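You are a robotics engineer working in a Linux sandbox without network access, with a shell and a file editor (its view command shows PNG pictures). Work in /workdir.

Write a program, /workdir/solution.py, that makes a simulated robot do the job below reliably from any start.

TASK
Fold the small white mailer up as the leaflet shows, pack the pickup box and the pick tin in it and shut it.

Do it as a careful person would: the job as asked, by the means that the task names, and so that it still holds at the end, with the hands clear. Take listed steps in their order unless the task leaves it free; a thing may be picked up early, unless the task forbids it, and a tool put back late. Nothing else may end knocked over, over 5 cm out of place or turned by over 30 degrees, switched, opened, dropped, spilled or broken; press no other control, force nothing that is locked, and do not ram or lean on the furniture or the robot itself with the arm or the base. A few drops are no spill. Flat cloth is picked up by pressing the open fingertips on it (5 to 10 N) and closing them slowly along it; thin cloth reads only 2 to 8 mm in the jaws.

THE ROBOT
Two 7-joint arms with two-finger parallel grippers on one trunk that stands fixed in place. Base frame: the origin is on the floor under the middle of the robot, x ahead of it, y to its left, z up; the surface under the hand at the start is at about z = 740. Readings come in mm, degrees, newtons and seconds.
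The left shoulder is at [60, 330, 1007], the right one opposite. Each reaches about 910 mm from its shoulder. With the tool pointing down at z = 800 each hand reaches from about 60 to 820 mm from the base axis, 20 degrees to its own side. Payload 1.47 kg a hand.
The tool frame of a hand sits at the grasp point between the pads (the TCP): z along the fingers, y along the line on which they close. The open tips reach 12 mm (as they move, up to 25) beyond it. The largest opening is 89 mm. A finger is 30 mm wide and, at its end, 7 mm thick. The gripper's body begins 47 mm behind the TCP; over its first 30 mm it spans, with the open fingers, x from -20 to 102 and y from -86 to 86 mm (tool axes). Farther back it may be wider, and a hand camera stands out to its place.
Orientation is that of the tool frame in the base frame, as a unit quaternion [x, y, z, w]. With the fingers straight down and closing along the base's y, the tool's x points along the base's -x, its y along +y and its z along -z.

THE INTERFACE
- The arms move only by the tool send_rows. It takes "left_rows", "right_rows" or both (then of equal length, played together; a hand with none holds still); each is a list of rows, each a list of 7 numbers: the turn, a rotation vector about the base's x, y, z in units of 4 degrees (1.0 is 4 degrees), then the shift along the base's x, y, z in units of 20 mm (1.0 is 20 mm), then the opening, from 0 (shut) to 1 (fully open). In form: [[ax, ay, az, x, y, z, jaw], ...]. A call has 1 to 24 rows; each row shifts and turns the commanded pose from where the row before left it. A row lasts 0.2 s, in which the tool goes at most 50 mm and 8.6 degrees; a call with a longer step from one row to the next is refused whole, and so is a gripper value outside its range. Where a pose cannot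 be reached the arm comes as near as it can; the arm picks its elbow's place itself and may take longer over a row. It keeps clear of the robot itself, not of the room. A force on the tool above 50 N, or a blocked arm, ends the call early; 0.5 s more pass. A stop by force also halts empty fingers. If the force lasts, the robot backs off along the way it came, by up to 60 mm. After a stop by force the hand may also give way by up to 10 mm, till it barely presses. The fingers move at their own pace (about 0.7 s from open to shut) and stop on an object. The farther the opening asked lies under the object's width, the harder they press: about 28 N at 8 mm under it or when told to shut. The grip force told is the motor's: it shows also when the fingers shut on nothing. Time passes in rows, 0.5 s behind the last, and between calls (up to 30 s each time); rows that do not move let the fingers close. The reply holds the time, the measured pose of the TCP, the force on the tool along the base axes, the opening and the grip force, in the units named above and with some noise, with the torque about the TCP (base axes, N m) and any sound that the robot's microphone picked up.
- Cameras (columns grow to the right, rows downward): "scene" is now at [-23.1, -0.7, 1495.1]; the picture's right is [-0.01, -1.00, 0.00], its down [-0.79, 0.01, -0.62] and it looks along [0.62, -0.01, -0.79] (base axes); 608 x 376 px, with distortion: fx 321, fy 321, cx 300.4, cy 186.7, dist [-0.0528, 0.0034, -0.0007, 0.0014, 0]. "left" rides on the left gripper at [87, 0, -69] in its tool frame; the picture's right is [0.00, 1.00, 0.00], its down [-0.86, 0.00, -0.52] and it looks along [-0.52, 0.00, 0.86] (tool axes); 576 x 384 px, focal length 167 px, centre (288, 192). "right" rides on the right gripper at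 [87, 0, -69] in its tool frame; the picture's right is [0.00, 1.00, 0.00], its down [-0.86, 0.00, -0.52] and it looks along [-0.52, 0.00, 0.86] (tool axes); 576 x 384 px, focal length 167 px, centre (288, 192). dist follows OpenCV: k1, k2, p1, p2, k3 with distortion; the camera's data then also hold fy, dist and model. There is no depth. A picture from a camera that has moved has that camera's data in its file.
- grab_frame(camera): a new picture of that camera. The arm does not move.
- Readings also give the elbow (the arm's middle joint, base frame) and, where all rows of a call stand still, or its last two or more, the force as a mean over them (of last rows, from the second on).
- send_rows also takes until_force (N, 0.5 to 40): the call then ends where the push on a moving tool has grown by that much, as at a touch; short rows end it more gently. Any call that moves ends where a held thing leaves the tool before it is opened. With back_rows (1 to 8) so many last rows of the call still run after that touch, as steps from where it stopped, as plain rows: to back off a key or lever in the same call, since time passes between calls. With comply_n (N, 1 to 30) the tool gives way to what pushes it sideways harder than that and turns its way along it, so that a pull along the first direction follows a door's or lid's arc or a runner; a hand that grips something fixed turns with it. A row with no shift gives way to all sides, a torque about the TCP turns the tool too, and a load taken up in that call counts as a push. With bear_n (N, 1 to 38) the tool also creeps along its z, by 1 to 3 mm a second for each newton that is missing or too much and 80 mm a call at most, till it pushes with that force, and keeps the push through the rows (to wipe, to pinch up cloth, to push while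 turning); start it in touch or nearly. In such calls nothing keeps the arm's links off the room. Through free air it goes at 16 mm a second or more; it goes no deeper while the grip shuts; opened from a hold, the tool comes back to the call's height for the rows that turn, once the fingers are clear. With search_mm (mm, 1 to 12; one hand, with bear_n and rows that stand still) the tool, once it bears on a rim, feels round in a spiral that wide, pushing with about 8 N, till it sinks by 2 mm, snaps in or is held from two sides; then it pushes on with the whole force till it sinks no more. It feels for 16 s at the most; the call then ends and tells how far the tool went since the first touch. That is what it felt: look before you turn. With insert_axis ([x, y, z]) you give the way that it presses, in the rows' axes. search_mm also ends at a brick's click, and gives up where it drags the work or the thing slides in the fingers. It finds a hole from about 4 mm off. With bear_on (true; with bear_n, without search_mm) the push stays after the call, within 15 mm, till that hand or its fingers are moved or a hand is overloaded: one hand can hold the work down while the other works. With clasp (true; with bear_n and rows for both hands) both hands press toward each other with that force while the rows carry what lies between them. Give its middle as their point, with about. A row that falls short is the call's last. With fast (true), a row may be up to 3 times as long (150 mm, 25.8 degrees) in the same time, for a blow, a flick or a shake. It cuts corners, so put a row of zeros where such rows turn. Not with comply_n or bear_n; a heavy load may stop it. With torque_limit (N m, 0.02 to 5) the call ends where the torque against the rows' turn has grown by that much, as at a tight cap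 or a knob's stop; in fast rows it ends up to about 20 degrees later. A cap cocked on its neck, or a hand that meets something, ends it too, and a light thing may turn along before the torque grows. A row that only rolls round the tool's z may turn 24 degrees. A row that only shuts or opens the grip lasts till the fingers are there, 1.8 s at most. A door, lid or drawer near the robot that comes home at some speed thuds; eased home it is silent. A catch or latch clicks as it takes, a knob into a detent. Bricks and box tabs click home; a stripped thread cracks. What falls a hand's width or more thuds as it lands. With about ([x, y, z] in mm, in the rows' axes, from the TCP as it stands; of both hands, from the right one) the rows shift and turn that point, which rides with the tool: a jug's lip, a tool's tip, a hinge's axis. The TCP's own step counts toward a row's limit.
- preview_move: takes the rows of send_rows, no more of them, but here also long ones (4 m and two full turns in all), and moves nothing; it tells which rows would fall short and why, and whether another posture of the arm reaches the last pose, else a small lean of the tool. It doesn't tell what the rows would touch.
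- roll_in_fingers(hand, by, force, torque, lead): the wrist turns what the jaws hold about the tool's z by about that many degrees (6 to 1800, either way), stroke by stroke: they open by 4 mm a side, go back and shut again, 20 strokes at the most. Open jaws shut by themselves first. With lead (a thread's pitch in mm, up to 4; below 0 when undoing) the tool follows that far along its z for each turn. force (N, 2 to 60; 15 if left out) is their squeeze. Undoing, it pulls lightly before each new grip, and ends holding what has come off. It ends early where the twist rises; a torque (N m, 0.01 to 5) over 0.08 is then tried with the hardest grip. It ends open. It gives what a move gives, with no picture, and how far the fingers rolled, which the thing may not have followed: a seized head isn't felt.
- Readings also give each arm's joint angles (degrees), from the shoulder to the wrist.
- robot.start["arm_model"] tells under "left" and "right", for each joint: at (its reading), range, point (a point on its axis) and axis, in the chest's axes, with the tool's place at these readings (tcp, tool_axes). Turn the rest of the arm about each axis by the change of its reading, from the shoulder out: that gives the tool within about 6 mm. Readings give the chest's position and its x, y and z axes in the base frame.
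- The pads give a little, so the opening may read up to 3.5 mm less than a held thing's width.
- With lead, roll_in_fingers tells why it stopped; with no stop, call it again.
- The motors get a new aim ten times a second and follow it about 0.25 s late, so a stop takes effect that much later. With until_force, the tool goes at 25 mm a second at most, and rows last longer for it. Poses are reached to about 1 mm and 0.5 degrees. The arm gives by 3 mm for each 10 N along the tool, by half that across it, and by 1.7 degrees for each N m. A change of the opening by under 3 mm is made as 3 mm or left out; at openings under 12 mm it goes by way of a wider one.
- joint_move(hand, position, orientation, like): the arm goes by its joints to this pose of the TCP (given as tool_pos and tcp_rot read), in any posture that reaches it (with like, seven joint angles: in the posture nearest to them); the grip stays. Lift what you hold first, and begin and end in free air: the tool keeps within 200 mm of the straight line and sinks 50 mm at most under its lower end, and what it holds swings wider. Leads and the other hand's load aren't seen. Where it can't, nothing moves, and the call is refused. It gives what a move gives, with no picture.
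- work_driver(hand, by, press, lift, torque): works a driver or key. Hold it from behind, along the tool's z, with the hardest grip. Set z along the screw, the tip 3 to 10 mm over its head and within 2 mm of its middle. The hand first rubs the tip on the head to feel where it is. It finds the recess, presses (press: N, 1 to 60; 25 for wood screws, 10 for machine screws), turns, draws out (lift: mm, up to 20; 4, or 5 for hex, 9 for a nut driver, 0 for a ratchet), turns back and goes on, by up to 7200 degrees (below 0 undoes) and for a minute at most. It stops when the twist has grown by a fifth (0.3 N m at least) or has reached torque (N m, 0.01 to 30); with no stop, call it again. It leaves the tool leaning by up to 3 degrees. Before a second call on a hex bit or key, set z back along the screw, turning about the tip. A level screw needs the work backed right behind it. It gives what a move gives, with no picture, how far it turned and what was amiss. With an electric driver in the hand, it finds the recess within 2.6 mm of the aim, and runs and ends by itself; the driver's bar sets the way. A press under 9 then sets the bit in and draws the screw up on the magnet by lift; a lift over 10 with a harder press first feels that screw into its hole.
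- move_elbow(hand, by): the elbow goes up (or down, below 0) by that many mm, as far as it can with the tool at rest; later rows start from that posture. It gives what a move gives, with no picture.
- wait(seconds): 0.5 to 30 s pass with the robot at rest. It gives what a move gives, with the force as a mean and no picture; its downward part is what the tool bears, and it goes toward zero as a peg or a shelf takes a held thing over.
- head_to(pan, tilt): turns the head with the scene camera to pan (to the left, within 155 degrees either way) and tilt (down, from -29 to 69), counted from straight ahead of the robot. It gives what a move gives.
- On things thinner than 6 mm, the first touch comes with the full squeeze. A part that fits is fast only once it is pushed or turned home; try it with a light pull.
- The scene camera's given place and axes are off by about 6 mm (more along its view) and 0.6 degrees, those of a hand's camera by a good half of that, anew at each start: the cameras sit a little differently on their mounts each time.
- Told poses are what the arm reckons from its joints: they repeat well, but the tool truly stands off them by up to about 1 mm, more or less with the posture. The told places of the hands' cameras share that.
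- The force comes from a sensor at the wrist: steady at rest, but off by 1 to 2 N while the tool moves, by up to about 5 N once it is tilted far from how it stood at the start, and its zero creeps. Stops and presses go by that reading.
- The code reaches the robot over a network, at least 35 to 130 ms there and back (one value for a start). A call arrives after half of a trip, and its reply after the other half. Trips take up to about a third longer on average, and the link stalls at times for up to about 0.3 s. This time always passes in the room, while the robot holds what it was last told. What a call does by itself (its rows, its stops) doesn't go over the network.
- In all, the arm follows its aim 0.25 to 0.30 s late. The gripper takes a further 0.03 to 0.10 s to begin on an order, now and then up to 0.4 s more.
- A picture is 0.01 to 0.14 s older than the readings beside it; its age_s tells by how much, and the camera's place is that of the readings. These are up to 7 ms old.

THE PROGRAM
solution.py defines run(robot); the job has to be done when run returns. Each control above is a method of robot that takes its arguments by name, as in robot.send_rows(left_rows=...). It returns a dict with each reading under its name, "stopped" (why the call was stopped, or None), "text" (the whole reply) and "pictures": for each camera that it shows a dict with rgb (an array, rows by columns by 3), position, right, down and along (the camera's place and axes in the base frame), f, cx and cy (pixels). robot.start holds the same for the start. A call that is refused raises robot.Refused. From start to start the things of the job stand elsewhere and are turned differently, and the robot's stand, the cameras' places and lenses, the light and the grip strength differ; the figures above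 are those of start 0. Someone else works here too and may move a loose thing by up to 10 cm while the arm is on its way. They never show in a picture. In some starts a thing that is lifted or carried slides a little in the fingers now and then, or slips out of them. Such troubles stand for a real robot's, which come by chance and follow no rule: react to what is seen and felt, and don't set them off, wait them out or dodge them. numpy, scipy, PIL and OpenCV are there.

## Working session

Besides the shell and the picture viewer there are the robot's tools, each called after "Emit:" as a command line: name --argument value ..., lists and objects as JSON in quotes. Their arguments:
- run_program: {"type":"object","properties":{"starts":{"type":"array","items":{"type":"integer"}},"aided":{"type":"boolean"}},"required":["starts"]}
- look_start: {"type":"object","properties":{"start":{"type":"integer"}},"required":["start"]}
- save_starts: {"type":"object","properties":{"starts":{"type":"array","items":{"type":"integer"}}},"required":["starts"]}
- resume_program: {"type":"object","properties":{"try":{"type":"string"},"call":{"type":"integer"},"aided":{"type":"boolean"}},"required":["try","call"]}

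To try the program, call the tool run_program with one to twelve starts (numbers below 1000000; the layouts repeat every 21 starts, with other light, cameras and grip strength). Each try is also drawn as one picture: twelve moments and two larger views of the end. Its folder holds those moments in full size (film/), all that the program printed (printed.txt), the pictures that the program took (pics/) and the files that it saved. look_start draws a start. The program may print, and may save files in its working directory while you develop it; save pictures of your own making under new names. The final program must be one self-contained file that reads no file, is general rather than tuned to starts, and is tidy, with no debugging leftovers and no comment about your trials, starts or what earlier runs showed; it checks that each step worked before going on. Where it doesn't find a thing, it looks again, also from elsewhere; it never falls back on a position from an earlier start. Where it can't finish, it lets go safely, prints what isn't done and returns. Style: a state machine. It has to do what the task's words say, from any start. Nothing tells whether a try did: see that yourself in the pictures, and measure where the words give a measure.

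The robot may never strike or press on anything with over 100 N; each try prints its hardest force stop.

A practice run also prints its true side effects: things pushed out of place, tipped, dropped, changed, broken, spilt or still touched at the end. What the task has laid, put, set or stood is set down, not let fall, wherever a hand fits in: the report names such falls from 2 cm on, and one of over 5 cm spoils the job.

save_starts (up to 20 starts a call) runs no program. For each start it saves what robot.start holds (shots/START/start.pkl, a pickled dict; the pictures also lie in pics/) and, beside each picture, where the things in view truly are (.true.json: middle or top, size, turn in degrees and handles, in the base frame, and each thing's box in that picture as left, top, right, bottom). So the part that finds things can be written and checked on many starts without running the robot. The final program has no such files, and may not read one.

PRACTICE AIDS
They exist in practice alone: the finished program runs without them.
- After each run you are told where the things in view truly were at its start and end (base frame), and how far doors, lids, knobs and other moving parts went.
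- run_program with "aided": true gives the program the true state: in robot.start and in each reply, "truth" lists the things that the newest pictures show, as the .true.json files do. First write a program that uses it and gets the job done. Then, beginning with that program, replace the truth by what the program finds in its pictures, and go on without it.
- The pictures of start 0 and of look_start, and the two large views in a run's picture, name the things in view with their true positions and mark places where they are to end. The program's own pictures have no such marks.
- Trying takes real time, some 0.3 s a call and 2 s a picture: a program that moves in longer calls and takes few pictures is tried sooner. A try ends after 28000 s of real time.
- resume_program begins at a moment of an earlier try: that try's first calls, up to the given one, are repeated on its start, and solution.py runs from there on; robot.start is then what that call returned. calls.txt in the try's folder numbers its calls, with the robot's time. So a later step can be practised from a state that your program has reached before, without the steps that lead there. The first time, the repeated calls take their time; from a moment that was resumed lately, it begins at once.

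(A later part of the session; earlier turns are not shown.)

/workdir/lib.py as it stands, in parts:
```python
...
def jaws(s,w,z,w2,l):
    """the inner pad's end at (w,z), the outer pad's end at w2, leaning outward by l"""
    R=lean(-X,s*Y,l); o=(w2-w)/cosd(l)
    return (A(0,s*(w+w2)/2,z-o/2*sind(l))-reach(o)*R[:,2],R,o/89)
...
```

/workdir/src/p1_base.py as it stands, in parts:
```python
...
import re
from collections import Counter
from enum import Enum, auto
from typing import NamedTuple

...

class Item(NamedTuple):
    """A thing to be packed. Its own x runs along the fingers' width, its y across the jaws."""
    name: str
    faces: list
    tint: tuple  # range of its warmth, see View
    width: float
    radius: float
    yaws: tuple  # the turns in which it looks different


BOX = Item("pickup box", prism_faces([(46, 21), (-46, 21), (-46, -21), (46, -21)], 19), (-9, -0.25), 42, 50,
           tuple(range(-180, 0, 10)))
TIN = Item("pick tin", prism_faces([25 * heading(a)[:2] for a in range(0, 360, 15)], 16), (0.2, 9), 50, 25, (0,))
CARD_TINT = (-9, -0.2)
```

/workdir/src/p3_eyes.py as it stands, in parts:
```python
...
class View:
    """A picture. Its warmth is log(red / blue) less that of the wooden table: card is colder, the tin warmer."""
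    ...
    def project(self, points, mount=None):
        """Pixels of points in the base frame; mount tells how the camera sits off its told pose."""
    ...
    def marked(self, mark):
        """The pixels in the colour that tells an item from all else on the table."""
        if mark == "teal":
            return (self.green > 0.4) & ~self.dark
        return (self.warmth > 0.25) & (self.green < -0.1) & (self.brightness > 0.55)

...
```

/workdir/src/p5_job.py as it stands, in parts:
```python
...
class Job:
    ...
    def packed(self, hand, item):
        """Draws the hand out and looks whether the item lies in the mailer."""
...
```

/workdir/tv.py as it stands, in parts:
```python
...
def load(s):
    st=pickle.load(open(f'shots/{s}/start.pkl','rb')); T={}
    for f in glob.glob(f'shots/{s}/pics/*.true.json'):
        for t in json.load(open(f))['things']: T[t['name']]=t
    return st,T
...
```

```bash
cd /workdir; cat src/p4_plan.py
```

```text
# ---------------------------------------------------------------- where to work

def rectangle(u0, u1, v0, v1):
    return np.array([(u0, v0, 0), (u1, v0, 0), (u1, v1, 0), (u0, v1, 0)], float)


# The room that the mailer and the fingers take on the table, and that the hands take above it.
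SIDE_WALLS = rectangle(-56, 56, -213, 213)
BLANK = [SIDE_WALLS, rectangle(-113, 212, -130, 130), rectangle(212, 270, -72, 72)]
ROOM_TURNED = BLANK + [rectangle(270, 345, -25, 25), rectangle(-170, -112, -70, 50), rectangle(-100, 100, -160, 160)]
ROOM_SQUARE = [SIDE_WALLS, rectangle(-125, 190, -200, 200), rectangle(-22, 22, -250, 250)]
AIR_TURNED = [rectangle(270, 380, -40, 60), rectangle(-120, -30, 100, 180)]
AIR_SQUARE = [rectangle(-60, 125, -340, 340)]

TURNED_YAW = -65  # With the lid pointing to the right, its far edge is within reach.
SHOULDERS = {hand: vec(60, 330 * hand) for hand in HANDS}


class Slide(NamedTuple):
    """A move of the flat blank with a finger in each of two opposite inner corners of its outline."""
    start: Place
    end: Place
    corners: dict


class Layout:
    """The table with what stands on it, and the places chosen for the work."""

    def __init__(self, view, edge, blank, items):
        self.edge, self.blank = edge, blank
        self.chart = Chart((edge + 15, edge + 520), (-680, 680), 4)
        wood = sampled(view.wooden(), view.project(self.chart.points), 0) > 0.5
        known = self.chart.cover([blank.to_base(outline) for outline in BLANK] + [
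            view.shadow(place.to_base(face.corners)) for item, place in items.items() for face in item.faces])
        self.taken = cv2.morphologyEx(np.uint8(~wood & (grown(known, 4) == 0)), cv2.MORPH_OPEN, np.ones((4, 4)))
        self.free = cv2.distanceTransform(1 - self.taken, cv2.DIST_L2, 5) * self.chart.cell
        self.turned, self.square = min(self.choices(), key=lambda places: self.cost(*places, items))

    def choices(self):
        for y in range(-60, 121, 15):
            for back in (0, 30, 60):
                yield (Place(max(self.edge + 110, 445), y, TURNED_YAW),
                       Place(float(np.clip(500, self.edge + 60, self.edge + 140)), y - back, 0))

    def cost(self, turned, square, items):
        room = self.room(self.blank, turned, square)
        air = self.swept(AIR_TURNED, turned) | self.swept(AIR_SQUARE, square)
        crowding = np.maximum(20 - self.free[(room | air) > 0], 0).sum() / 20
        in_way = sum(self.overlaps(room, item, place) for item, place in items.items())
        return crowding + 12 * in_way + 0.15 * abs(square.y) + 0.05 * abs(turned.y - 30)

    def swept(self, outlines, start, end=None):
        places = [start.toward(end, share) for share in np.linspace(0, 1, 12)] if end else [start]
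        return self.chart.cover([place.to_base(outline) for place in places for outline in outlines])

    def room(self, flat, turned, square):
        """The room needed from now on; flat and turned are None once the mailer has left these places."""
        room = self.swept(ROOM_SQUARE, square)
        if turned:
            room |= self.swept(ROOM_TURNED, turned) | self.swept([SIDE_WALLS], turned, square)
        if flat:
            room |= self.swept(BLANK, flat, turned)
        return room

    def footprint(self, item, place):
        return self.chart.cover([place.to_base(item.faces[0].corners)])

    def overlaps(self, room, item, place):
        return bool((grown(self.footprint(item, place), 1) & room).any())

    def spot_for(self, item, place, hand, room):
        """The nearest place for an item that is clear of this room and leaves space for the hand."""
        clear = cv2.distanceTransform(1 - room, cv2.DIST_L2, 5) * self.chart.cell
        x, y = self.chart.x, self.chart.y
        good = ((clear > item.radius + 20) & (self.free > item.radius + 45) & (x > self.edge + 70)
                & (np.hypot(x - SHOULDERS[hand][0], y - SHOULDERS[hand][1]) < 660) & (hand * y > 0))
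        require(good.any(), f"there is no room for the {item.name}")
        nearest = np.argmin(np.where(good, np.hypot(x - place.x, y - place.y), np.inf))
        return Place(x.flat[nearest], y.flat[nearest], place.yaw)

    def strain(self, slide):
        """By how much a slide comes too near to the limits of the table or the arms."""
        worst = -np.inf
        for share in np.linspace(0, 1, 7):
            place = slide.start.toward(slide.end, share)
            at = {hand: place.to_base(slide.corners[hand])[:2] for hand in HANDS}
            worst = max(worst, at[RIGHT][1] - at[LEFT][1] - 10, *(self.edge + 8 - p[0] for p in at.values()),
                        *(np.linalg.norm(p - SHOULDERS[hand]) - 690 for hand, p in at.items()))
        return worst

    def best_slide(self, start, end):
        slides = [Slide(start, end, {hand: hand * vec(u, v, 0) for hand in HANDS})
                  for v in (140, -140) for u in (-71, 71)]
        return min(slides, key=self.strain)

    def next_slide(self, start):
        """A slide to the turned place, or to a place on the way if no pair of corners serves all along."""
        direct = self.best_slide(start, self.turned)
        if self.strain(direct) <= 0:
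            return direct
        stops = [Place(self.edge + x, start.toward(self.turned, 0.5).y, start.toward(self.turned, share).yaw)
                 for x in range(110, 201, 15) for share in (0, 0.25, 0.5, 0.75, 1)]
        firsts = [self.best_slide(start, stop) for stop in stops]
        first = min(firsts, key=lambda slide: max(self.strain(slide), self.strain(self.best_slide(slide.end, self.turned))))
        return min(first, direct, key=self.strain)
```

```bash
cd /workdir; sed -n 1,345p src/p5_job.py
```

```text
# ---------------------------------------------------------------- hand poses at the mailer

def behind(point, end, lean, jaw=0, depth=0, step=12):
    """Pushing toward the base from the back (end = 1) or the front (-1), the wrist leaning away from it.

    The point is on the front edge of the shut fingers, or on the far pad of the open ones, depth above its end.
    """
    rot = upright(Y, end * X, lean)
    across = -end * jaw / 2 if jaw else end * 6.5
    return jaws_at(np.asarray(point, float) + across * rot[:, 1] + depth * rot[:, 2], rot, jaw, step)


def on_end_wall(end, v, angle, lean, out=1.5, step=12):
    """Pushing near the top of the back or front wall as it stands at this angle."""
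    up, outward = vec(end * cosd(angle), 0, sind(angle)), vec(end * sind(angle), 0, -cosd(angle))
    radius = np.interp(angle, (100, 140), (50, 52))
    return behind(vec(end * 54, v, 1.5) + radius * up + out * outward, end, lean, step=step)


def on_ear(side, end, angle, step=15):
    """Pushing an ear as it stands at this angle; the wrist leans clear of the lid and of the other hand."""
    if end > 0:
        swing, lean = np.interp(angle, (0, 30, 60, 90, 120), (0, 10, 30, 60, 85)), np.interp(angle, (30, 120), (35, 28))
    else:
        swing, lean = np.interp(angle, (60, 150), (0, -50)), np.interp(angle, (60, 150), (20, 25))
    along, normal = vec(-end * sind(angle), side * cosd(angle), 0), vec(end * cosd(angle), side * sind(angle), 0)
    rot = upright(side * Y, vec(-sind(swing), side * cosd(swing), 0), lean)
    return against(vec(end * 56, side * 85, 24) + 36 * along + 1.5 * normal, normal, rot, step)


def at_side_wall(side, w, z, lean=0, step=15):
    """The inner edge of the shut finger ends at (w, z), the wrist leaning outward."""
    rot = upright(-side * Y, side * Y, lean)
    return Way(vec(0, side * w, z) - 15 * rot[:, 0], rot, 0, step)


def astride(side, inner, z, outer, lean=0, step=8):
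    """The jaws across a side wall: the inner pad's end at (inner, z), the outer one's at w = outer."""
    jaw = (outer - inner) / cosd(lean)
    middle = vec(0, side * (inner + outer) / 2, z - jaw / 2 * sind(lean))
    return jaws_at(middle, upright(-X, side * Y, lean), jaw, step)


def lid_axes(tilt):
    """Along the lid from its hinge, and out of its inner face. The lid is shut at a tilt of 0 and upright at 90."""
    return vec(-cosd(tilt), 0, sind(tilt)), vec(-sind(tilt), 0, -cosd(tilt))


def on_lid(tilt, along, v=0, depth=0):
    up, inward = lid_axes(tilt)
    return vec(54.6, v, 60.7) + along * up + depth * inward


def on_flap(tilt, fold, along, clear=0):
    """A point on the flap's outer face, or clear of it."""
    ahead, inward = lid_axes(tilt - fold)
    return on_lid(tilt, 104.8) + along * ahead - (1.5 + clear) * inward


def beside_lid(side, tilt, w, depth, jaw, along=55, step=15):
    """Reaching in from the side with the jaws across the lid; the front pad ends at w, depth before the lid."""
    up = lid_axes(tilt)[0]
    rot = tool(-side * Y * cosd(18) - up * sind(18), up)
    return jaws_at(on_lid(tilt, along, side * w, depth - jaw / 2), rot, jaw, step)


def spanning(rear, front, step):
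    """The left hand from above, with the ends of its two pads at these points."""
    return jaws_at((rear + front) / 2, tool(np.cross(Y, rear - front), -Y), np.linalg.norm(rear - front), step)


def over_crease(tilt, fold):
    """One pad on the lid and one on the flap, which keeps the flap folded as the lid comes down."""
    return spanning(on_lid(tilt, 78, 0, -1.5), on_flap(tilt, fold, 33), 12)


def backward(slope):
    return vec(cosd(slope), 0, -sind(slope))


# ---------------------------------------------------------------- the job

class State(Enum):
    SURVEY = auto()
    TURN_BLANK = auto()
    LIFT_LID = auto()
    BACK_WALL = auto()
    FRONT_WALL = auto()
    SQUARE_UP = auto()
    RIGHT_EARS = auto()
    LEFT_EARS = auto()
    LEFT_WALL = auto()
    RIGHT_WALL = auto()
    PACK_BOX = auto()
    PACK_TIN = auto()
    WINGS = auto()
    SHUT_LID = auto()
    DONE = auto()


class Job:
    """The state machine. Each step looks, acts, checks the result and names the next state, or raises Setback."""

    ATTEMPTS = 4

    def __init__(self, robot):
        self.robot, self.arms = robot, Arms(robot)
        self.mounts = {camera: np.zeros(6) for camera in ("scene", "left", "right")}
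        self.edge = self.layout = self.mailer = None
        self.folds, self.loose, self.items = {}, set(), {}
        self.state, self.setbacks = State.SURVEY, Counter()

    def run(self):
        steps = {
            State.SURVEY: self.survey,
            State.TURN_BLANK: self.turn_blank,
            State.LIFT_LID: self.lift_lid,
            State.BACK_WALL: self.back_wall,
            State.FRONT_WALL: self.front_wall,
            State.SQUARE_UP: self.square_up,
            State.RIGHT_EARS: lambda: self.ears(RIGHT, State.LEFT_EARS),
            State.LEFT_EARS: lambda: self.ears(LEFT, State.LEFT_WALL),
            State.LEFT_WALL: self.left_wall,
            State.RIGHT_WALL: self.right_wall,
            State.PACK_BOX: self.pack_box,
            State.PACK_TIN: self.pack_tin,
            State.WINGS: self.wings,
            State.SHUT_LID: self.shut_lid,
        }
        while self.state is not State.DONE:
            try:
                self.state = steps[self.state]()
            except (Setback, self.robot.Refused) as trouble:
                print(f"{self.state.name}: {trouble}")
                self.setbacks[self.state] += 1
                self.let_go()
                if self.setbacks[self.state] >= self.ATTEMPTS:
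                    print("Not done:", ", ".join(s.name for s in State if self.state.value <= s.value < State.DONE.value))
                    return
        print("The mailer is folded, packed and shut.")

    # ---- looking

    def view(self, camera):
        return View(camera, self.robot.grab_frame(camera=camera)["pictures"][camera], self.mounts, self.edge)

    def locate(self, *hands):
        """Measures where the mailer is with these hands' cameras, and works in its frame from now on."""
        faces = mailer_faces(self.folds, self.loose)
        views = [self.view(NAME[hand]) for hand in hands]
        place, share = fit(views, faces, CARD_TINT, self.mailer)
        if share < 0.6:
            views.append(self.view("scene"))
            yaws = self.mailer.yaw + np.arange(-48, 49, 6)
            guesses = [view.search(faces, CARD_TINT, self.mailer, 140, yaws)[0] for view in views]
            place, share = max([(place, share)] + [fit(views, faces, CARD_TINT, guess) for guess in guesses],
                               key=lambda result: result[1])
            require(share > 0.45, "the mailer is not to be seen")
        self.mailer = self.arms.frame = place
        return views

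    def bare(self, views, otherwise):
        """Whether the table shows where the mailer would, if its creases stood otherwise."""
        table = rectangle(self.edge + 8, self.edge + 330, -420, 420) + TABLE * Z
        wood = total = 0
        for view in views:
            region = view.silhouette(mailer_faces(self.folds | otherwise), self.mailer) & view.covering(table)
            region = (region > grown(view.silhouette(mailer_faces(self.folds), self.mailer), 3)) & ~view.dark
            wood, total = wood + np.sum(region & view.wooden()), total + np.sum(region)
        return total < 30 or wood / total > 0.6

    def find(self, item, views):
        """Where the item lies on the table, or None."""
        near = Place(self.edge + 220, 0)
        place, score = max((view.search(item.faces, item.tint, near, 600, item.yaws, item.mark) for view in views),
                           key=lambda result: result[1])
        return fit(views, item.faces, item.tint, place)[0] if score > 0.4 else None

    # ---- hands

    def park(self, hand, camera=90):
        """Takes a hand up and aside, into a good posture. Its camera's heading: 0 ahead, 90 outward, -90 inward."""
        self.arms.frame = Place(min(self.mailer.x - 50, self.edge + 90), self.mailer.y)
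        tip = self.arms.aim(hand).tip
        spot = vec(0, hand * 270, 250)
        self.arms.go(hand, Way(vec(tip[0], tip[1], max(tip[2], 130))), Way(spot))
        self.arms.repose(hand, Way(spot, upright(heading(hand * camera))))
        self.arms.frame = self.mailer

    def let_go(self):
        """Opens the jaws a little and draws both hands back along their fingers."""
        for hand in HANDS:
            try:
                tip, rot = self.arms.local(*self.arms.measured(hand))
                jaw = min(self.arms.width(hand) + 12, OPEN)
                self.arms.go(hand, Way(tip, rot, jaw, rows=2), Way(tip - (tip[2] < 200) * 90 * rot[:, 2], step=15))
            except (Setback, self.robot.Refused) as trouble:
                print(f"While letting go: {trouble}")

    def prise(self, hand, end, v, radius, force, top):
        """Lifts a flat flap by friction on its edge, to the angle top, and lets it spring back part of the way."""
        arms, out = self.arms, end * X
        edge = vec(end * (54 + radius + 6.5), v, -1.5)
        arms.go(hand, Way(edge + 9 * out + 30 * Z, upright(Y), 0), Way(edge + 9 * out + 8 * Z))
        zero = arms.force(hand)
        arms.go(hand, *(Way(tip, step=4) for tip in (edge + 9 * out, edge + out, edge - arms.give(hand, force * out))))
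        require(arms.push(hand, -out, force, zero) > force / 2, "the finger did not find the card's edge")
        start = arms.aim(hand).tip
        first = math.degrees(16 / radius)
        arms.go(hand, *(Way(start + radius * ((cosd(a) - 1) * out + sind(a) * Z), step=3 if a <= first else 10)
                        for a in (*np.linspace(0, first, 4)[1:], *np.linspace(first, top, 6)[1:])))
        held = np.linalg.norm(arms.force(hand) - zero) > 2.5
        arms.go(hand, Way(edge + 15 * out + 0.6 * radius * sind(top) * Z, step=25))
        return held

    def crease(self, hand, end, v, arc, last):
        """Bends an end wall far over, so that it springs back to about upright."""
        arms = self.arms
        zero = arms.force(hand)
        arms.go(hand, *(on_end_wall(end, v, angle, lean) for angle, lean in arc + ((120, 40), (140, 33), (155, 28))))
        for angle in last:
            if np.linalg.norm(arms.force(hand) - zero) < 27:
                arms.go(hand, on_end_wall(end, v, angle, 25, step=5))
        resisted = np.linalg.norm(arms.force(hand) - zero) > 4
        arms.go(hand, *(on_end_wall(end, v, angle, lean, 4, 20) for angle, lean in ((150, 30), (120, 40), (90, 42))),
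                behind((end * 115, v, 45), end, 42, step=20))
        require(resisted, "the wall was not under the finger")

    def steady(self, hand):
        """One hand holds the base down, leaning out of the other's way."""
        rot = upright(hand * Y, hand * Y, 20)
        self.arms.go(hand, Way((-10, hand * 60, 120), rot, 0))
        self.arms.hold_down(hand, (0, hand * 30, CARD), rot, 22)

    @staticmethod
    def lookout(hand):
        return Way((0, hand * 150, 150), upright(hand * Y), 0)

    # ---- finding things and making room

    def survey(self):
        arms = self.arms
        arms.frame = Place(0, 0)
        for hand in HANDS:
            arms.repose(hand, Way((340, hand * 500, 250), upright(hand * Y)))
        self.robot.head_to(pan=(0, 15, -15)[self.setbacks[State.SURVEY] % 3], tilt=54)
        self.edge = None
        scene = self.view("scene")
        self.edge, faces = scene.edge, mailer_faces({})
        place, score = scene.search(faces, CARD_TINT, Place(self.edge + 180, 0), 320, range(-180, 180, 6))
        require(score > 0.5, "the mailer is not to be seen")
        place = fit([scene], faces, CARD_TINT, place)[0]

        # Two views by each hand tell both where the blank is and how the cameras sit on their mounts.
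        views, arms.frame = [scene], Place(min(place.x, self.edge + 150, 580), place.y)
        for cameras in ({hand: hand * Y for hand in HANDS}, {hand: X for hand in HANDS}):
            arms.move({hand: [Way((0, hand * 140, 170), upright(cameras[hand]), 0), Way(rows=2)] for hand in HANDS})
            views += [self.view(NAME[hand]) for hand in HANDS]
        self.mailer, share = fit(views, faces, CARD_TINT, place, calibrate=True)
        require(share > 0.8, "the pictures of the mailer do not agree")
        self.edge = table_edge(scene)
        self.items = {item: self.find(item, [scene]) or self.find(item, views) for item in (BOX, TIN)}
        require(all(self.items.values()), "the pickup box or the pick tin is not to be seen")
        self.layout = Layout(scene, self.edge, self.mailer, self.items)
        return State.TURN_BLANK

    def make_room(self, views):
        """Moves aside an item that lies where the mailer or the fingers are going to be; tells whether it did."""
        flat = self.mailer if self.state is State.TURN_BLANK else None
        turned = self.layout.turned if self.state.value <= State.SQUARE_UP.value else None
        room = self.layout.room(flat, turned, self.layout.square if turned else self.mailer)
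        for item in self.items:
            place = self.items[item] = self.find(item, views) or self.items[item]
            if self.layout.overlaps(room, item, place):
                others = sum(self.layout.footprint(other, at) for other, at in self.items.items() if other is not item)
                hand = self.pick(item)
                spot = self.layout.spot_for(item, self.arms.frame, hand, room | others)
                self.arms.go(hand, Way((0, 0, 20), step=10), holding=True)
                self.arms.frame = spot
                self.arms.go(hand, Way((0, 0, 20), step=20), holding=True)
                self.set_down(hand, item, (0, 0, 0))
                self.items[item] = spot
                self.park(hand)
                return True
        return False

    def pick(self, item):
        """Grips an item where it lies, in whose frame the arms are then; gives the hand that holds it."""
        arms, place = self.arms, self.items[item]
        hand = LEFT if place.y > self.mailer.y else RIGHT
        self.park(-hand)

        def gripped_at(at):
            camera = wrap(hand * at.yaw + 105, 180) - 105 if item is BOX else -135
            return Place(at.x, at.y, hand * camera)

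        self.park(hand, hand * gripped_at(place).yaw)
        jaw, heights = item.width + 26, [110, 38]
        for _ in range(6):
            arms.frame = gripped_at(place)
            arms.go(hand, jaws_at((0, 0, heights[0]), upright(X), jaw), Way(rows=2))
            view = self.view(NAME[hand])
            seen, share = fit([view], item.faces, item.tint, place)
            if share < 0.5 or view.share_of(item, seen) < 0.2:
                heights = [110, 38]
                arms.go(hand, jaws_at((0, 0, 150), upright(X), jaw), Way(rows=2))
                seen = self.find(item, [self.view(NAME[hand]), self.view("scene")])
                if not seen:
                    self.items[item] = self.look_around_for(item)
                    raise Setback(f"the {item.name} was no longer there")
            elif seen.distance(place) < 15:
                heights.pop(0)
            place = self.items[item] = seen
            if not heights:
                break
        require(not heights, f"the {item.name} is hard to make out")
        arms.frame = gripped_at(place)
        require(not arms.go(hand, jaws_at((0, 0, 26), upright(X), jaw), jaws_at((0, 0, 7), upright(X), jaw, 5),
                            until_force=6), f"a finger came down on the {item.name}")
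        arms.go(hand, jaws_at((0, 0, 7), upright(X), item.width).but(jaw=0), Way(rows=2))
        require(abs(arms.width(hand) - item.width) < 4, f"the {item.name} is not squarely in the jaws")
        return hand

    def look_around_for(self, item):
        for hand in HANDS:
            self.park(hand)
        return self.find(item, [self.view(camera) for camera in self.mounts]) or self.items[item]

    def set_down(self, hand, item, point):
        """Lowers the held item until it stands at this point, and lets go of it."""
        arms, rot = self.arms, self.arms.aim(hand).rot
        low = jaws_at(np.add(point, (0, 0, 4)), rot, item.width, 5).but(jaw=0)
        arms.go(hand, low, holding=True, until_force=4)
        require(arms.tip(hand)[2] < low.tip[2] + 14, f"the {item.name} came down on something")
        tip = arms.tip(hand)
        arms.go(hand, Way(tip, jaw=item.width + 8), Way(rows=2), Way(tip + 38 * Z, step=15))

    # ---- the end walls

    def turn_blank(self):
        arms = self.arms
        if self.make_room(self.locate(*HANDS)):
            return self.state
        slide = self.layout.next_slide(self.mailer)
```

```bash
cd /workdir; sed -n 346,680p src/p5_job.py
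```

```text
        middle = slide.start.toward(slide.end, 0.5).yaw
        rots = {hand: upright(X if abs(wrap(hand * middle + 10)) < 100 else -X) for hand in HANDS}

        def fingers(spread, z, step=40):
            return {hand: Way(corner + spread * np.sign(corner) + z * Z, rots[hand], 0, step)
                    for hand, corner in slide.corners.items()}

        def move(*stations):
            arms.move({hand: [station[hand] for station in stations] for hand in HANDS})

        move(fingers(10, 150), fingers(10, 70))
        self.locate(*HANDS)
        if self.mailer.distance(slide.start) > 15:
            move(fingers(10, 150))
            raise Setback("the mailer has been moved")
        move(fingers(10, 6), fingers(10, -1.5, 8), fingers(-1, -1.5, 8))
        grip, route = fingers(-1, -1.5), [self.mailer.toward(slide.end, share) for share in np.linspace(0, 1, 15)[1:]]
        move(*({hand: self.carried(grip[hand], place) for hand in HANDS} for place in route))
        self.mailer = arms.frame = route[-1]
        move(fingers(5, 0), fingers(10, 70), fingers(10, 150))
        self.locate(*HANDS)
        require(self.mailer.distance(slide.end) < 12 and abs(wrap(self.mailer.yaw - slide.end.yaw)) < 5,
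                "the mailer did not follow the fingers")
        return State.LIFT_LID if slide.end is self.layout.turned else self.state

    def carried(self, way, place):
        """Where a waypoint on the mailer gets to when the mailer moves to this place."""
        return Way(self.mailer.to_local(place.to_base(way.tip)), turn(Z, place.yaw - self.mailer.yaw) @ way.rot)

    def hold_for_back_wall(self):
        rot = upright(Y, -X, 35)
        self.arms.go(LEFT, Way((-40, 0, 110), rot, 0))
        self.arms.hold_down(LEFT, (-20, 0, CARD), rot, 22)

    def lift_lid(self):
        """Gets the jaws round the far edge and swings the lid up, which bends the back wall half way."""
        arms = self.arms
        arms.move({LEFT: [Way((-60, 60, 150), upright(Y), 0)], RIGHT: [Way((200, -40, 150), upright(Y), 0)]})
        if self.make_room(self.locate(*HANDS)):
            return self.state
        self.hold_for_back_wall()
        self.locate(RIGHT)
        arms.go(RIGHT, Way((295, 0, 60)))
        self.prise(RIGHT, 1, 0, 215, 7, 33)

        def radial(angle, radius):
            return vec(54 + radius * cosd(angle), 0, radius * sind(angle))

        arms.go(RIGHT, behind((290, 0, 60), 1, 25, 70, step=40).but(rows=3), behind((285, 0, 4.5), 1, 25, 70, step=20),
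                *(behind(radial(angle, 212), 1, lean, 70, depth, 18)
                  for angle, depth, lean in ((4, 11, 25), (12, 20, 28), (24, 26, 33), (36, 29, 36))))
        arms.go(RIGHT, Way(jaw=0))
        require(1.5 < arms.width(RIGHT) < 6, "the flap is not in the jaws")
        self.folds.update(back=45, lid=10)
        self.loose.add("back")
        arms.go(RIGHT, *(Way(radial(angle, 183), upright(Y, X, lean), step=25) for angle, lean in (
            (55, 30), (70, 18), (85, 6), (100, -5), (112, -10), (95, -3), (80, 10), (62, 28))))
        arms.go(RIGHT, Way(jaw=53), Way(radial(58, 235)), Way((260, 0, 150), upright(Y, X, 42), 0))
        return State.BACK_WALL

    def back_wall(self):
        arms = self.arms
        if self.setbacks[self.state]:
            arms.go(RIGHT, Way((260, 0, 150), upright(Y, X, 42), 0))
            self.hold_for_back_wall()
        arms.go(RIGHT, Way((230, 0, 60)), behind((150, 0, 38), 1, 42, step=40))
        self.crease(RIGHT, 1, 0, ((60, 42), (80, 42), (100, 42)), (163, 170, 176))
        self.folds.update({"back": 78, "lid": -25} | {("back ear", side): -30 for side in HANDS})
        arms.move({LEFT: [Way((-30, 0, 30)), Way((-135, 0, 70), upright(Y))],
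                   RIGHT: [Way(), Way((200, 0, 110)), Way((220, 0, 270), upright(Y))]})
        return State.FRONT_WALL

    def front_wall(self):
        arms = self.arms
        self.park(LEFT, self.mailer.yaw + 90)
        arms.move({LEFT: [Way((-135, 28, 150), upright(Y), 0)], RIGHT: [Way((150, -20, 270), upright(Y), 0)]})
        views = self.locate(*HANDS)
        if self.make_room(views):
            return self.state
        arms.go(RIGHT, Way((15, 28, 270)), Way((15, 28, 100)))
        arms.hold_down(RIGHT, (20, 28, CARD), upright(Y), 25)
        self.locate(LEFT)
        require(self.prise(LEFT, -1, 28, 58.4, 15, 48), "the front wall slipped off the finger")
        self.loose.add("front")
        arms.go(LEFT, Way((-140, -50, 30), upright(Y, -X, 45)), behind((-122, -50, 13), -1, 45, step=10))
        self.crease(LEFT, -1, -50, ((14, 45), (25, 45), (40, 45), (60, 42), (80, 42), (100, 42)), (163,))
        self.folds.update({"front": 85} | {("front ear", side): -25 for side in HANDS})
        arms.move({LEFT: [Way(), Way((-110, -50, 100), upright(Y), 40)],
                   RIGHT: [Way((10, 28, 60)), Way((10, 28, 270)), Way((220, -40, 270))]})
        return State.SQUARE_UP

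    def square_up(self):
        """Draws the mailer by its front wall to where it stands square before the robot."""
        arms, goal = self.arms, self.layout.square
        arms.go(LEFT, Way((-60, 45, 130), upright(Y), 40))
        self.locate(LEFT)
        grip = Way((-57, 45, 20), upright(Y))
        arms.go(LEFT, Way((-59, 45, 90)), grip.but(step=20), Way(jaw=0))
        require(1.5 < arms.width(LEFT) < 6, "the front wall is not in the jaws")
        arms.go(LEFT, *(self.carried(grip, self.mailer.toward(goal, share)) for share in np.linspace(0, 1, 12)[1:]))
        self.mailer = arms.frame = goal
        self.folds["front"] = 89
        arms.go(LEFT, Way(jaw=27), Way(rows=2), Way((-57, 45, 130), step=25))
        return State.RIGHT_EARS

    # ---- the ears and the side walls

    def look_from_both_sides(self):
        """Locates the mailer with both hands free, after moving aside whatever is in the way."""
        for _ in range(3):
            for hand in HANDS:
                self.park(hand)
            self.arms.move({hand: [self.lookout(hand)] for hand in HANDS})
            if not self.make_room(self.locate(*HANDS)):
                break

    def ears(self, side, following):
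        arms = self.arms
        self.look_from_both_sides()
        self.steady(-side)
        self.locate(side)
        for end in (1, -1):
            arms.go(side, Way((end * 60, side * 190, 100), on_ear(side, end, 0).rot, 0),
                    Way((end * 108, side * 185, 45)), Way((end * 108, side * 124, 30)),
                    *(on_ear(side, end, angle) for angle in (0, 30, 60, 90, 120, 145, 163)))
            arms.go(side, *(on_ear(side, end, angle, 20) for angle in (145, 120, 90, 65)),
                    Way((end * 25, side * 150, 45)), Way((0, side * 170, 100)))
        arms.move({side: [self.lookout(side)], -side: [Way((0, -side * 45, 60)), Way((0, -side * 90, 130))]})
        self.folds.update({"front": 81, "back": 73, ("front ear", side): 80, ("back ear", side): 80})
        views = self.locate(side)
        require(all(self.bare(views, {(ear, side): -10}) for ear in ("front ear", "back ear")), "an ear still stands out")
        return following

    def raise_side_wall(self, side):
        """Lifts the flat side wall by its edge, stands it up, and takes its top between the open jaws."""
        arms = self.arms

        def at(w, z, lean=0, step=15):
            return at_side_wall(side, w, z, lean, step)

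        def arc(angle, lean, radius=85):
            return at(88.2 + radius * cosd(angle), 1.5 + radius * sind(angle), lean)

        arms.go(side, Way((0, side * 240, 140), upright(X)), at(225, 130, step=40), at(219, 8, step=40))
        arms.go(side, at(219, -1.5, step=4), at(205, -1.5, step=4))
        arms.go(side, at(205, 10, step=3), at(204, 21, step=4))
        arms.go(side, at(199, 22, 34), at(190, 22, 34, 6), arc(15, 34), arc(30, 34), arc(45, 34), arc(60, 34),
                arc(75, 30), arc(90, 20, 88), arc(100, 10, 92), at(62, 93))
        arms.go(side, Way((0, side * 69, 93), upright(-X), 0))
        arms.go(side, *(astride(side, 69, 93, 69 + jaw) for jaw in (12, 25, 38, 50)), astride(side, 52, 82, 102, step=10))

    def roll_inner_wall(self, side):
        """Rolls the inner wall over the ears and pinches it low down, so that its tabs drop into their slots."""
        arms = self.arms
        arms.go(side, *(astride(side, *station) for station in (
            (45, 72, 98, 5), (43, 64, 94, 15), (43, 60, 90, 20), (42, 44, 90, 15), (47, 30, 90, 10), (54, 18, 90, 5),
            (58, 10, 90), (60, 6, 90))))
        arms.go(side, astride(side, 66, 6, 90), astride(side, 72, 6, 90).but(rows=2), astride(side, 77, 6, 90).but(rows=2))
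        arms.go(side, astride(side, 80, 6, 90).but(jaw=0, rows=2))
        require(7 < arms.width(side) < 13, "the side wall is not doubled between the jaws")
        arms.go(side, astride(side, 60, 7, 100).but(rows=2), astride(side, 60, 90, 100, step=25))
        self.folds.update({"front": 90, "back": 90} | {(name, side): 90 for name in (
            "outer", "top", "inner", "front ear", "back ear")})
        self.loose = {"lid"} | {(ear, hand) for ear in ("front ear", "back ear") for hand in HANDS}

    def seat(self, side, force):
        """Presses on the top of a side wall, which drives its tabs home."""
        rot = upright(-X, side * Y, 15)
        self.arms.go(side, Way((0, side * 81, 110), rot, 0))
        self.arms.hold_down(side, (0, side * 84, RIM), rot, force)

    def check_side_wall(self, side):
        self.arms.go(side, Way((0, side * 90, 150), upright(-X), 0))
        sprung = {("outer", side): 50, ("top", side): 40, ("inner", side): 60}
        require(self.bare(self.locate(side), sprung), "the side wall sprang open")

    def left_wall(self):
        arms = self.arms
        self.look_from_both_sides()
        self.steady(RIGHT)
        self.locate(LEFT)
        self.raise_side_wall(LEFT)

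        # The right hand draws its two ears together, which stands both end walls upright.
        def brace(u, z, jaw, step=40):
            return jaws_at((u, -86, z), upright(-Y), jaw, step)

        arms.go(RIGHT, Way((0, -35, 40)), Way((0, -55, 78), upright(-Y)), brace(3, 74, 88), brace(3, 68, 88),
                brace(2, 52, 88, 5))
        arms.go(RIGHT, brace(1, 50, 80), brace(0, 48, 72), brace(-1, 47, 64), brace(-2, 46, 56), brace(-3, 45, 50),
                Way(rows=2))
        self.roll_inner_wall(LEFT)
        arms.go(RIGHT, Way((0, -86, 75)), Way((0, -140, 130), jaw=0))
        self.check_side_wall(LEFT)
        return State.RIGHT_WALL

    def right_wall(self):
        self.park(RIGHT)
        self.park(LEFT, -170)
        self.arms.move({LEFT: [Way((0, 90, 150), upright(-X), 0)], RIGHT: [self.lookout(RIGHT)]})
        if self.make_room(self.locate(*HANDS)):
            return self.state
        self.seat(LEFT, 25)
        self.locate(RIGHT)
        self.raise_side_wall(RIGHT)
        self.roll_inner_wall(RIGHT)
        self.seat(RIGHT, 22)
        self.arms.move({hand: [Way((0, hand * 88, 100), step=20), Way((0, hand * 200, 150))] for hand in HANDS})
        self.check_side_wall(RIGHT)
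        return State.PACK_BOX

    # ---- packing

    def pack(self, item, v):
        """Sets an item down in the mailer, lengthwise from front to back; gives the hand that did."""
        arms = self.arms
        hand = self.pick(item)
        arms.go(hand, Way((0, 0, 100), step=25), holding=True)
        arms.frame = self.mailer
        arms.go(hand, Way((0, hand * 170, 100), upright(heading(hand * -160))), Way((2, v, 100), upright(-X)),
                Way(rows=2), holding=True)
        self.locate(hand)
        arms.go(hand, Way((2, v, 78), upright(-X)), holding=True)
        self.set_down(hand, item, (2, v, CARD))
        return hand

    def packed(self, hand, item):
        """Draws the hand out and looks whether the item lies in the mailer."""
        self.arms.go(hand, Way(vec(*self.arms.aim(hand).tip[:2], 110), step=25), Way((30, 0, 130), jaw=OPEN), Way(rows=2))
        view = self.locate(hand)[0]
        floor = view.covering(self.mailer.to_base(rectangle(-52, 52, -79, 79) + 20 * Z)) > 0
        require(np.sum(view.marked(item.mark) & floor) > 0.04 * floor.sum(), f"the {item.name} is not in the mailer")
        del self.items[item]
        self.arms.go(hand, Way((0, hand * 150, 150), jaw=0))

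    def pack_box(self):
        hand = self.pack(BOX, 15)
        self.arms.go(hand, Way((2, -22, 47), jaw=0, rows=3), Way((2, -22, 9), step=15), Way((2, 15, 9), step=8),
                     Way((2, 7, 12)))
        self.packed(hand, BOX)
        return State.PACK_TIN

    def pack_tin(self):
        self.packed(self.pack(TIN, -16), TIN)
        return State.WINGS

    # ---- the lid

    def fold_wing(self, side, jaw):
        """Sweeps a wing round with the front pad and squeezes it against the lid, to this opening."""
        def at(w, depth, opening, step=15):
            return beside_lid(side, 92, w, depth, opening, step=step)

        arc = [at(77.2 + 38 * cosd(a) + 1.5 * sind(a), 38 * sind(a) - 1.5 * cosd(a) - lag, 56)
               for a, lag in ((0, 8), (25, 7), (50, 7), (75, 7), (95, 3), (115, 0))]
        self.arms.go(side, at(150, -14, 20, 40), at(114, -14, 20), *arc, at(48, 33, 54), at(44, 24, 36))
        self.arms.go(side, at(44, 17, 22).but(rows=2), at(44, max(jaw, 8.5) - 1.5, max(jaw, 8.5)).but(jaw=jaw, rows=3))

    def leave_wing(self, side):
        self.arms.go(side, *(beside_lid(side, 92, *station, step=20) for station in (
            (46, 28, 38), (70, 40, 54), (100, 40, 54), (150, 30, 54))))

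    def wings(self):
        arms = self.arms
        for hand in HANDS:
            self.park(hand, -135)
        arms.move({hand: [Way((0, hand * 170, 140), upright(heading(hand * -160)), 0)] for hand in HANDS})
        self.locate(*HANDS)
        tilt = 90 - self.folds["lid"]
        arms.move({LEFT: [beside_lid(LEFT, tilt, 170, 20, 36, step=40)],
                   RIGHT: [beside_lid(RIGHT, 92, 170, -14, 20, step=40)]})

        def pinch(angle):
            return beside_lid(LEFT, angle, 64, 1.5, 3, 60, 40).but(jaw=0)

        arms.go(LEFT, beside_lid(LEFT, tilt, 64, 20, 36, 60, 30), pinch(tilt).but(rows=3))
        require(1.5 < arms.width(LEFT) < 5.5, "the lid is not in the jaws")
        arms.go(LEFT, *(pinch(angle) for angle in np.linspace(tilt, 92, 4)[1:]))
        self.folds["lid"] = -3
        self.fold_wing(RIGHT, 0)
        require(5.5 < arms.width(RIGHT) < 12, "the right wing is not folded in the jaws")
        arms.go(LEFT, beside_lid(LEFT, 92, 64, 20, 40, 60), beside_lid(LEFT, 92, 150, 20, 40, step=40))
        self.fold_wing(LEFT, 14)
        self.leave_wing(LEFT)
        self.folds.update({("wing", LEFT): 88, ("wing", RIGHT): 100})
        return State.SHUT_LID

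    def shut_lid(self):
        arms = self.arms

        def rear_pad(fold, clear, slope, step=15):
            point = on_flap(92, fold, 37, clear)
            return spanning(point, point - 40 * backward(slope), step)

        def front_pad(fold, clear, slope):
            point = on_flap(92, fold, 33, clear)
            return spanning(point + 50 * backward(slope), point, 15)

        def on_top(tilt, slope, step=6):
            point = on_lid(tilt, 78, 0, -1.5)
            return spanning(point, point - 36 * backward(slope), step)

        # While the right hand keeps the lid up, the left creases the flap and takes it over.
        first = rear_pad(0, 20, 20, 40)
        arms.go(LEFT, first.but(tip=first.tip + (0, 120, 40)), first.but(tip=first.tip + 40 * Z), first,
                *(rear_pad(*station) for station in ((0, 3, 20), (15, 0, 20), (30, 0, 15), (50, 0, 5), (70, 0, 0),
                                                     (85, 0, -8), (104, 0, -15))))
        arms.go(LEFT, rear_pad(75, 0, 0), rear_pad(50, 5, 5), rear_pad(40, 12, 10))
        arms.go(LEFT, front_pad(45, 10, 15), front_pad(60, 3, 15), front_pad(80, 0, 15), front_pad(95, 0, 18),
                over_crease(92, 108))
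        self.leave_wing(RIGHT)

        # The right hand backs the mailer up as the left brings the lid down and the flap in behind the front wall.
        stop = against(vec(55.5, 0, 38), X, tool(vec(-0.55, 1.1, -1), X))
        arms.go(RIGHT, stop.but(tip=stop.tip + (30, -150, 60)), Way(stop.tip + 20 * X), Way(stop.tip + 2 * X, step=10))
        arms.go(LEFT, *(over_crease(*station) for station in ((80, 110), (65, 110), (50, 113), (40, 115), (32, 116),
                                                              (26, 116), (21, 115))))
        arms.go(LEFT, on_top(16, -27), on_top(10, -13), on_top(4, 4), on_top(0, 12), on_top(-4, 12).but(rows=3))
        arms.go(LEFT, on_top(10, 12), on_top(40, 12, 20), Way((0, 150, 170), upright(-Y)))
        arms.go(RIGHT, Way(stop.tip + (20, -40, 20)), Way(stop.tip + (10, -170, 100)))
        self.folds.update(lid=90, flap=90)
        for hand in HANDS:
            self.park(hand)
        arms.move({hand: [self.lookout(hand)] for hand in HANDS})
        require(self.bare(self.locate(*HANDS), {"lid": 50, "flap": 30}), "the lid sprang open")
        for hand in HANDS:
            self.park(hand)
        return State.DONE


def run(robot):
    Job(robot).run()
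```

```bash
cd /workdir; cat tv.py; cat show.py; ls runs | tail -5; ls runs/$(ls runs | tail -1)
```

```text
import json,glob,pickle,time,sys
exec(open('src/p1_base.py').read()+open('src/p3_eyes.py').read())
np.set_printoptions(precision=1,suppress=True,linewidth=200)
def load(s):
    st=pickle.load(open(f'shots/{s}/start.pkl','rb')); T={}
    for f in glob.glob(f'shots/{s}/pics/*.true.json'):
        for t in json.load(open(f))['things']: T[t['name']]=t
    return st,T
if __name__=='__main__':
  for s in range(21):
    st,T=load(s); t0=time.time()
    mounts={c:np.zeros(6) for c in('scene','left','right')}
    V=[]
    for c in mounts:
        try: V.append(View(c,st['pictures'][c],mounts))
        except Setback: pass
    e=table_edge(V[0]); F=mailer_faces({})
    p,sc=V[0].search(F,CARD_TINT,Place(e+180,0),300,range(-180,180,6)); t1=time.time()
    p1,sh1=fit(V[:1],F,CARD_TINT,p)
    p2,sh=fit(V,F,CARD_TINT,p1,True); t2=time.time()
    m=T['small white mailer']; tr=vec(*m['centre'][:2],wrap(m['yaw']+90))
    o=[s,e,table_edge(V[0]),'%.2f'%sc,p-tr,p1-tr,'%.2f'%sh1,p2-tr,'%.2f'%sh]
    for it in (BOX,TIN):
        q,sc=V[0].search(it.faces,it.tint,Place(e+180,0),560,it.yaws); q2,sh=fit(V,it.faces,it.tint,q); m=T[it.name]
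        o+=['|','%.2f'%sc,vec(q2.x-m['centre'][0],q2.y-m['centre'][1],wrap(q2.yaw-m['yaw'],180)*(it is BOX)),'%.2f'%sh]
    print(*o,'t %.1f %.1f %.1f'%(t1-t0,t2-t1,time.time()-t2))
import sys,glob,cv2,numpy as np,os
# usage: show.py [run] pattern... ; montage of the pictures of a run
args=sys.argv[1:]
runs=sorted(glob.glob('/workdir/runs/*'))
run=runs[-1]
if args and args[0].startswith('r='): run=[r for r in runs if os.path.basename(r).startswith(args[0][2:])][-1]; args=args[1:]
sc=1.0; cols=3
if args and args[0].startswith('s='): sc=float(args[0][2:]); args=args[1:]
if args and args[0].startswith('c='): cols=int(args[0][2:]); args=args[1:]
fs=[f for f in sorted(glob.glob(run+'/pics/*.png')) if not os.path.basename(f).startswith('000')]
print(run,[os.path.basename(f)[:-4] for f in fs])
if args: fs=eval('fs['+args[0]+']') if ':' in args[0] else [fs[int(i)] for i in args[0].split(',')]
ims=[]
for f in fs:
    im=cv2.imread(f)
    if 'scene' in f: im=cv2.resize(im[70:262,160:448],None,fx=2,fy=2,interpolation=cv2.INTER_CUBIC)
    else: im=im[::-1,::-1].copy()
    im=cv2.resize(im,None,fx=sc,fy=sc,interpolation=cv2.INTER_CUBIC if sc>1 else cv2.INTER_AREA)
    cv2.putText(im,os.path.basename(f)[:-4],(4,16),0,.55,(0,255,255),1); ims.append(im)
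cols=min(cols,len(ims))
while len(ims)%cols: ims.append(np.zeros_like(ims[0]))
cv2.imwrite('/workdir/v/a.png',np.vstack([np.hstack(ims[i:i+cols]) for i in range(0,len(ims),cols)]))
041_start16
042_start16
043_start16
044_start16
045_start16
calls.txt
film
film.png
pics
printed.txt
rec.pkl
solution.py
```

```bash
cd /workdir; python3 - <<'E'
import re
p=open('src/p1_base.py').read()
p=p.replace("from collections import Counter\n","from collections import Counter\nfrom dataclasses import dataclass\n")
p=p.replace('''class Item(NamedTuple):
    """A thing to be packed. Its own x runs along the fingers' width, its y across the jaws."""
    name: str
    faces: list
    tint: tuple  # range of its warmth, see View
''','''@dataclass(eq=False)
class Item:
    """A thing to be packed. Its own x runs along the fingers' width, its y across the jaws."""
    name: str
    faces: list
    tint: tuple  # range of its warmth, see View
    mark: str  # the colour that nothing else has
''')
p=p.replace('''19), (-9, -0.25), 42, 50,
           tuple(range(-180, 0, 10)))''','''19), (-9, -0.25), "teal",
           42, 50, tuple(range(-180, 0, 10)))''')
p=p.replace('''16), (0.2, 9), 50, 25, (0,))''','''16), (0.2, 9), "orange",
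           50, 25, (0,))''')
open('src/p1_base.py','w').write(p)
E
python3 - <<'E'
import pickle,cv2,numpy as np,json,glob
import os
os.chdir('/workdir')
exec(open('tv.py').read().split("if __name__")[0])
ims=[]
for s in range(0,21,2):
    st,T=load(s)
    mounts={c:np.zeros(6) for c in('scene','left','right')}
    v=View('scene',st['pictures']['scene'],mounts)
    row=[]
    for it in (BOX,TIN):
        m=T[it.name]; px=v.project(np.array(m['centre'],float)[None])[0].astype(int)
        im=st['pictures']['scene']['rgb']; im=cv2.copyMakeBorder(im,40,40,40,40,0)
        c=im[px[1]+40-20:px[1]+40+20,px[0]+40-25:px[0]+40+25]
        row.append(cv2.resize(c,None,fx=3,fy=3,interpolation=cv2.INTER_NEAREST))
        mk=cv2.copyMakeBorder(np.uint8(v.marked(it.mark))*255,40,40,40,40,0)[px[1]+40-20:px[1]+40+20,px[0]+40-25:px[0]+40+25]
        row.append(cv2.resize(np.dstack([mk]*3),None,fx=3,fy=3,interpolation=cv2.INTER_NEAREST))
    ims.append(np.vstack(row))
cv2.imwrite('v/a.png',np.hstack(ims)[...,::-1])
E
```

```text
(no output)
```

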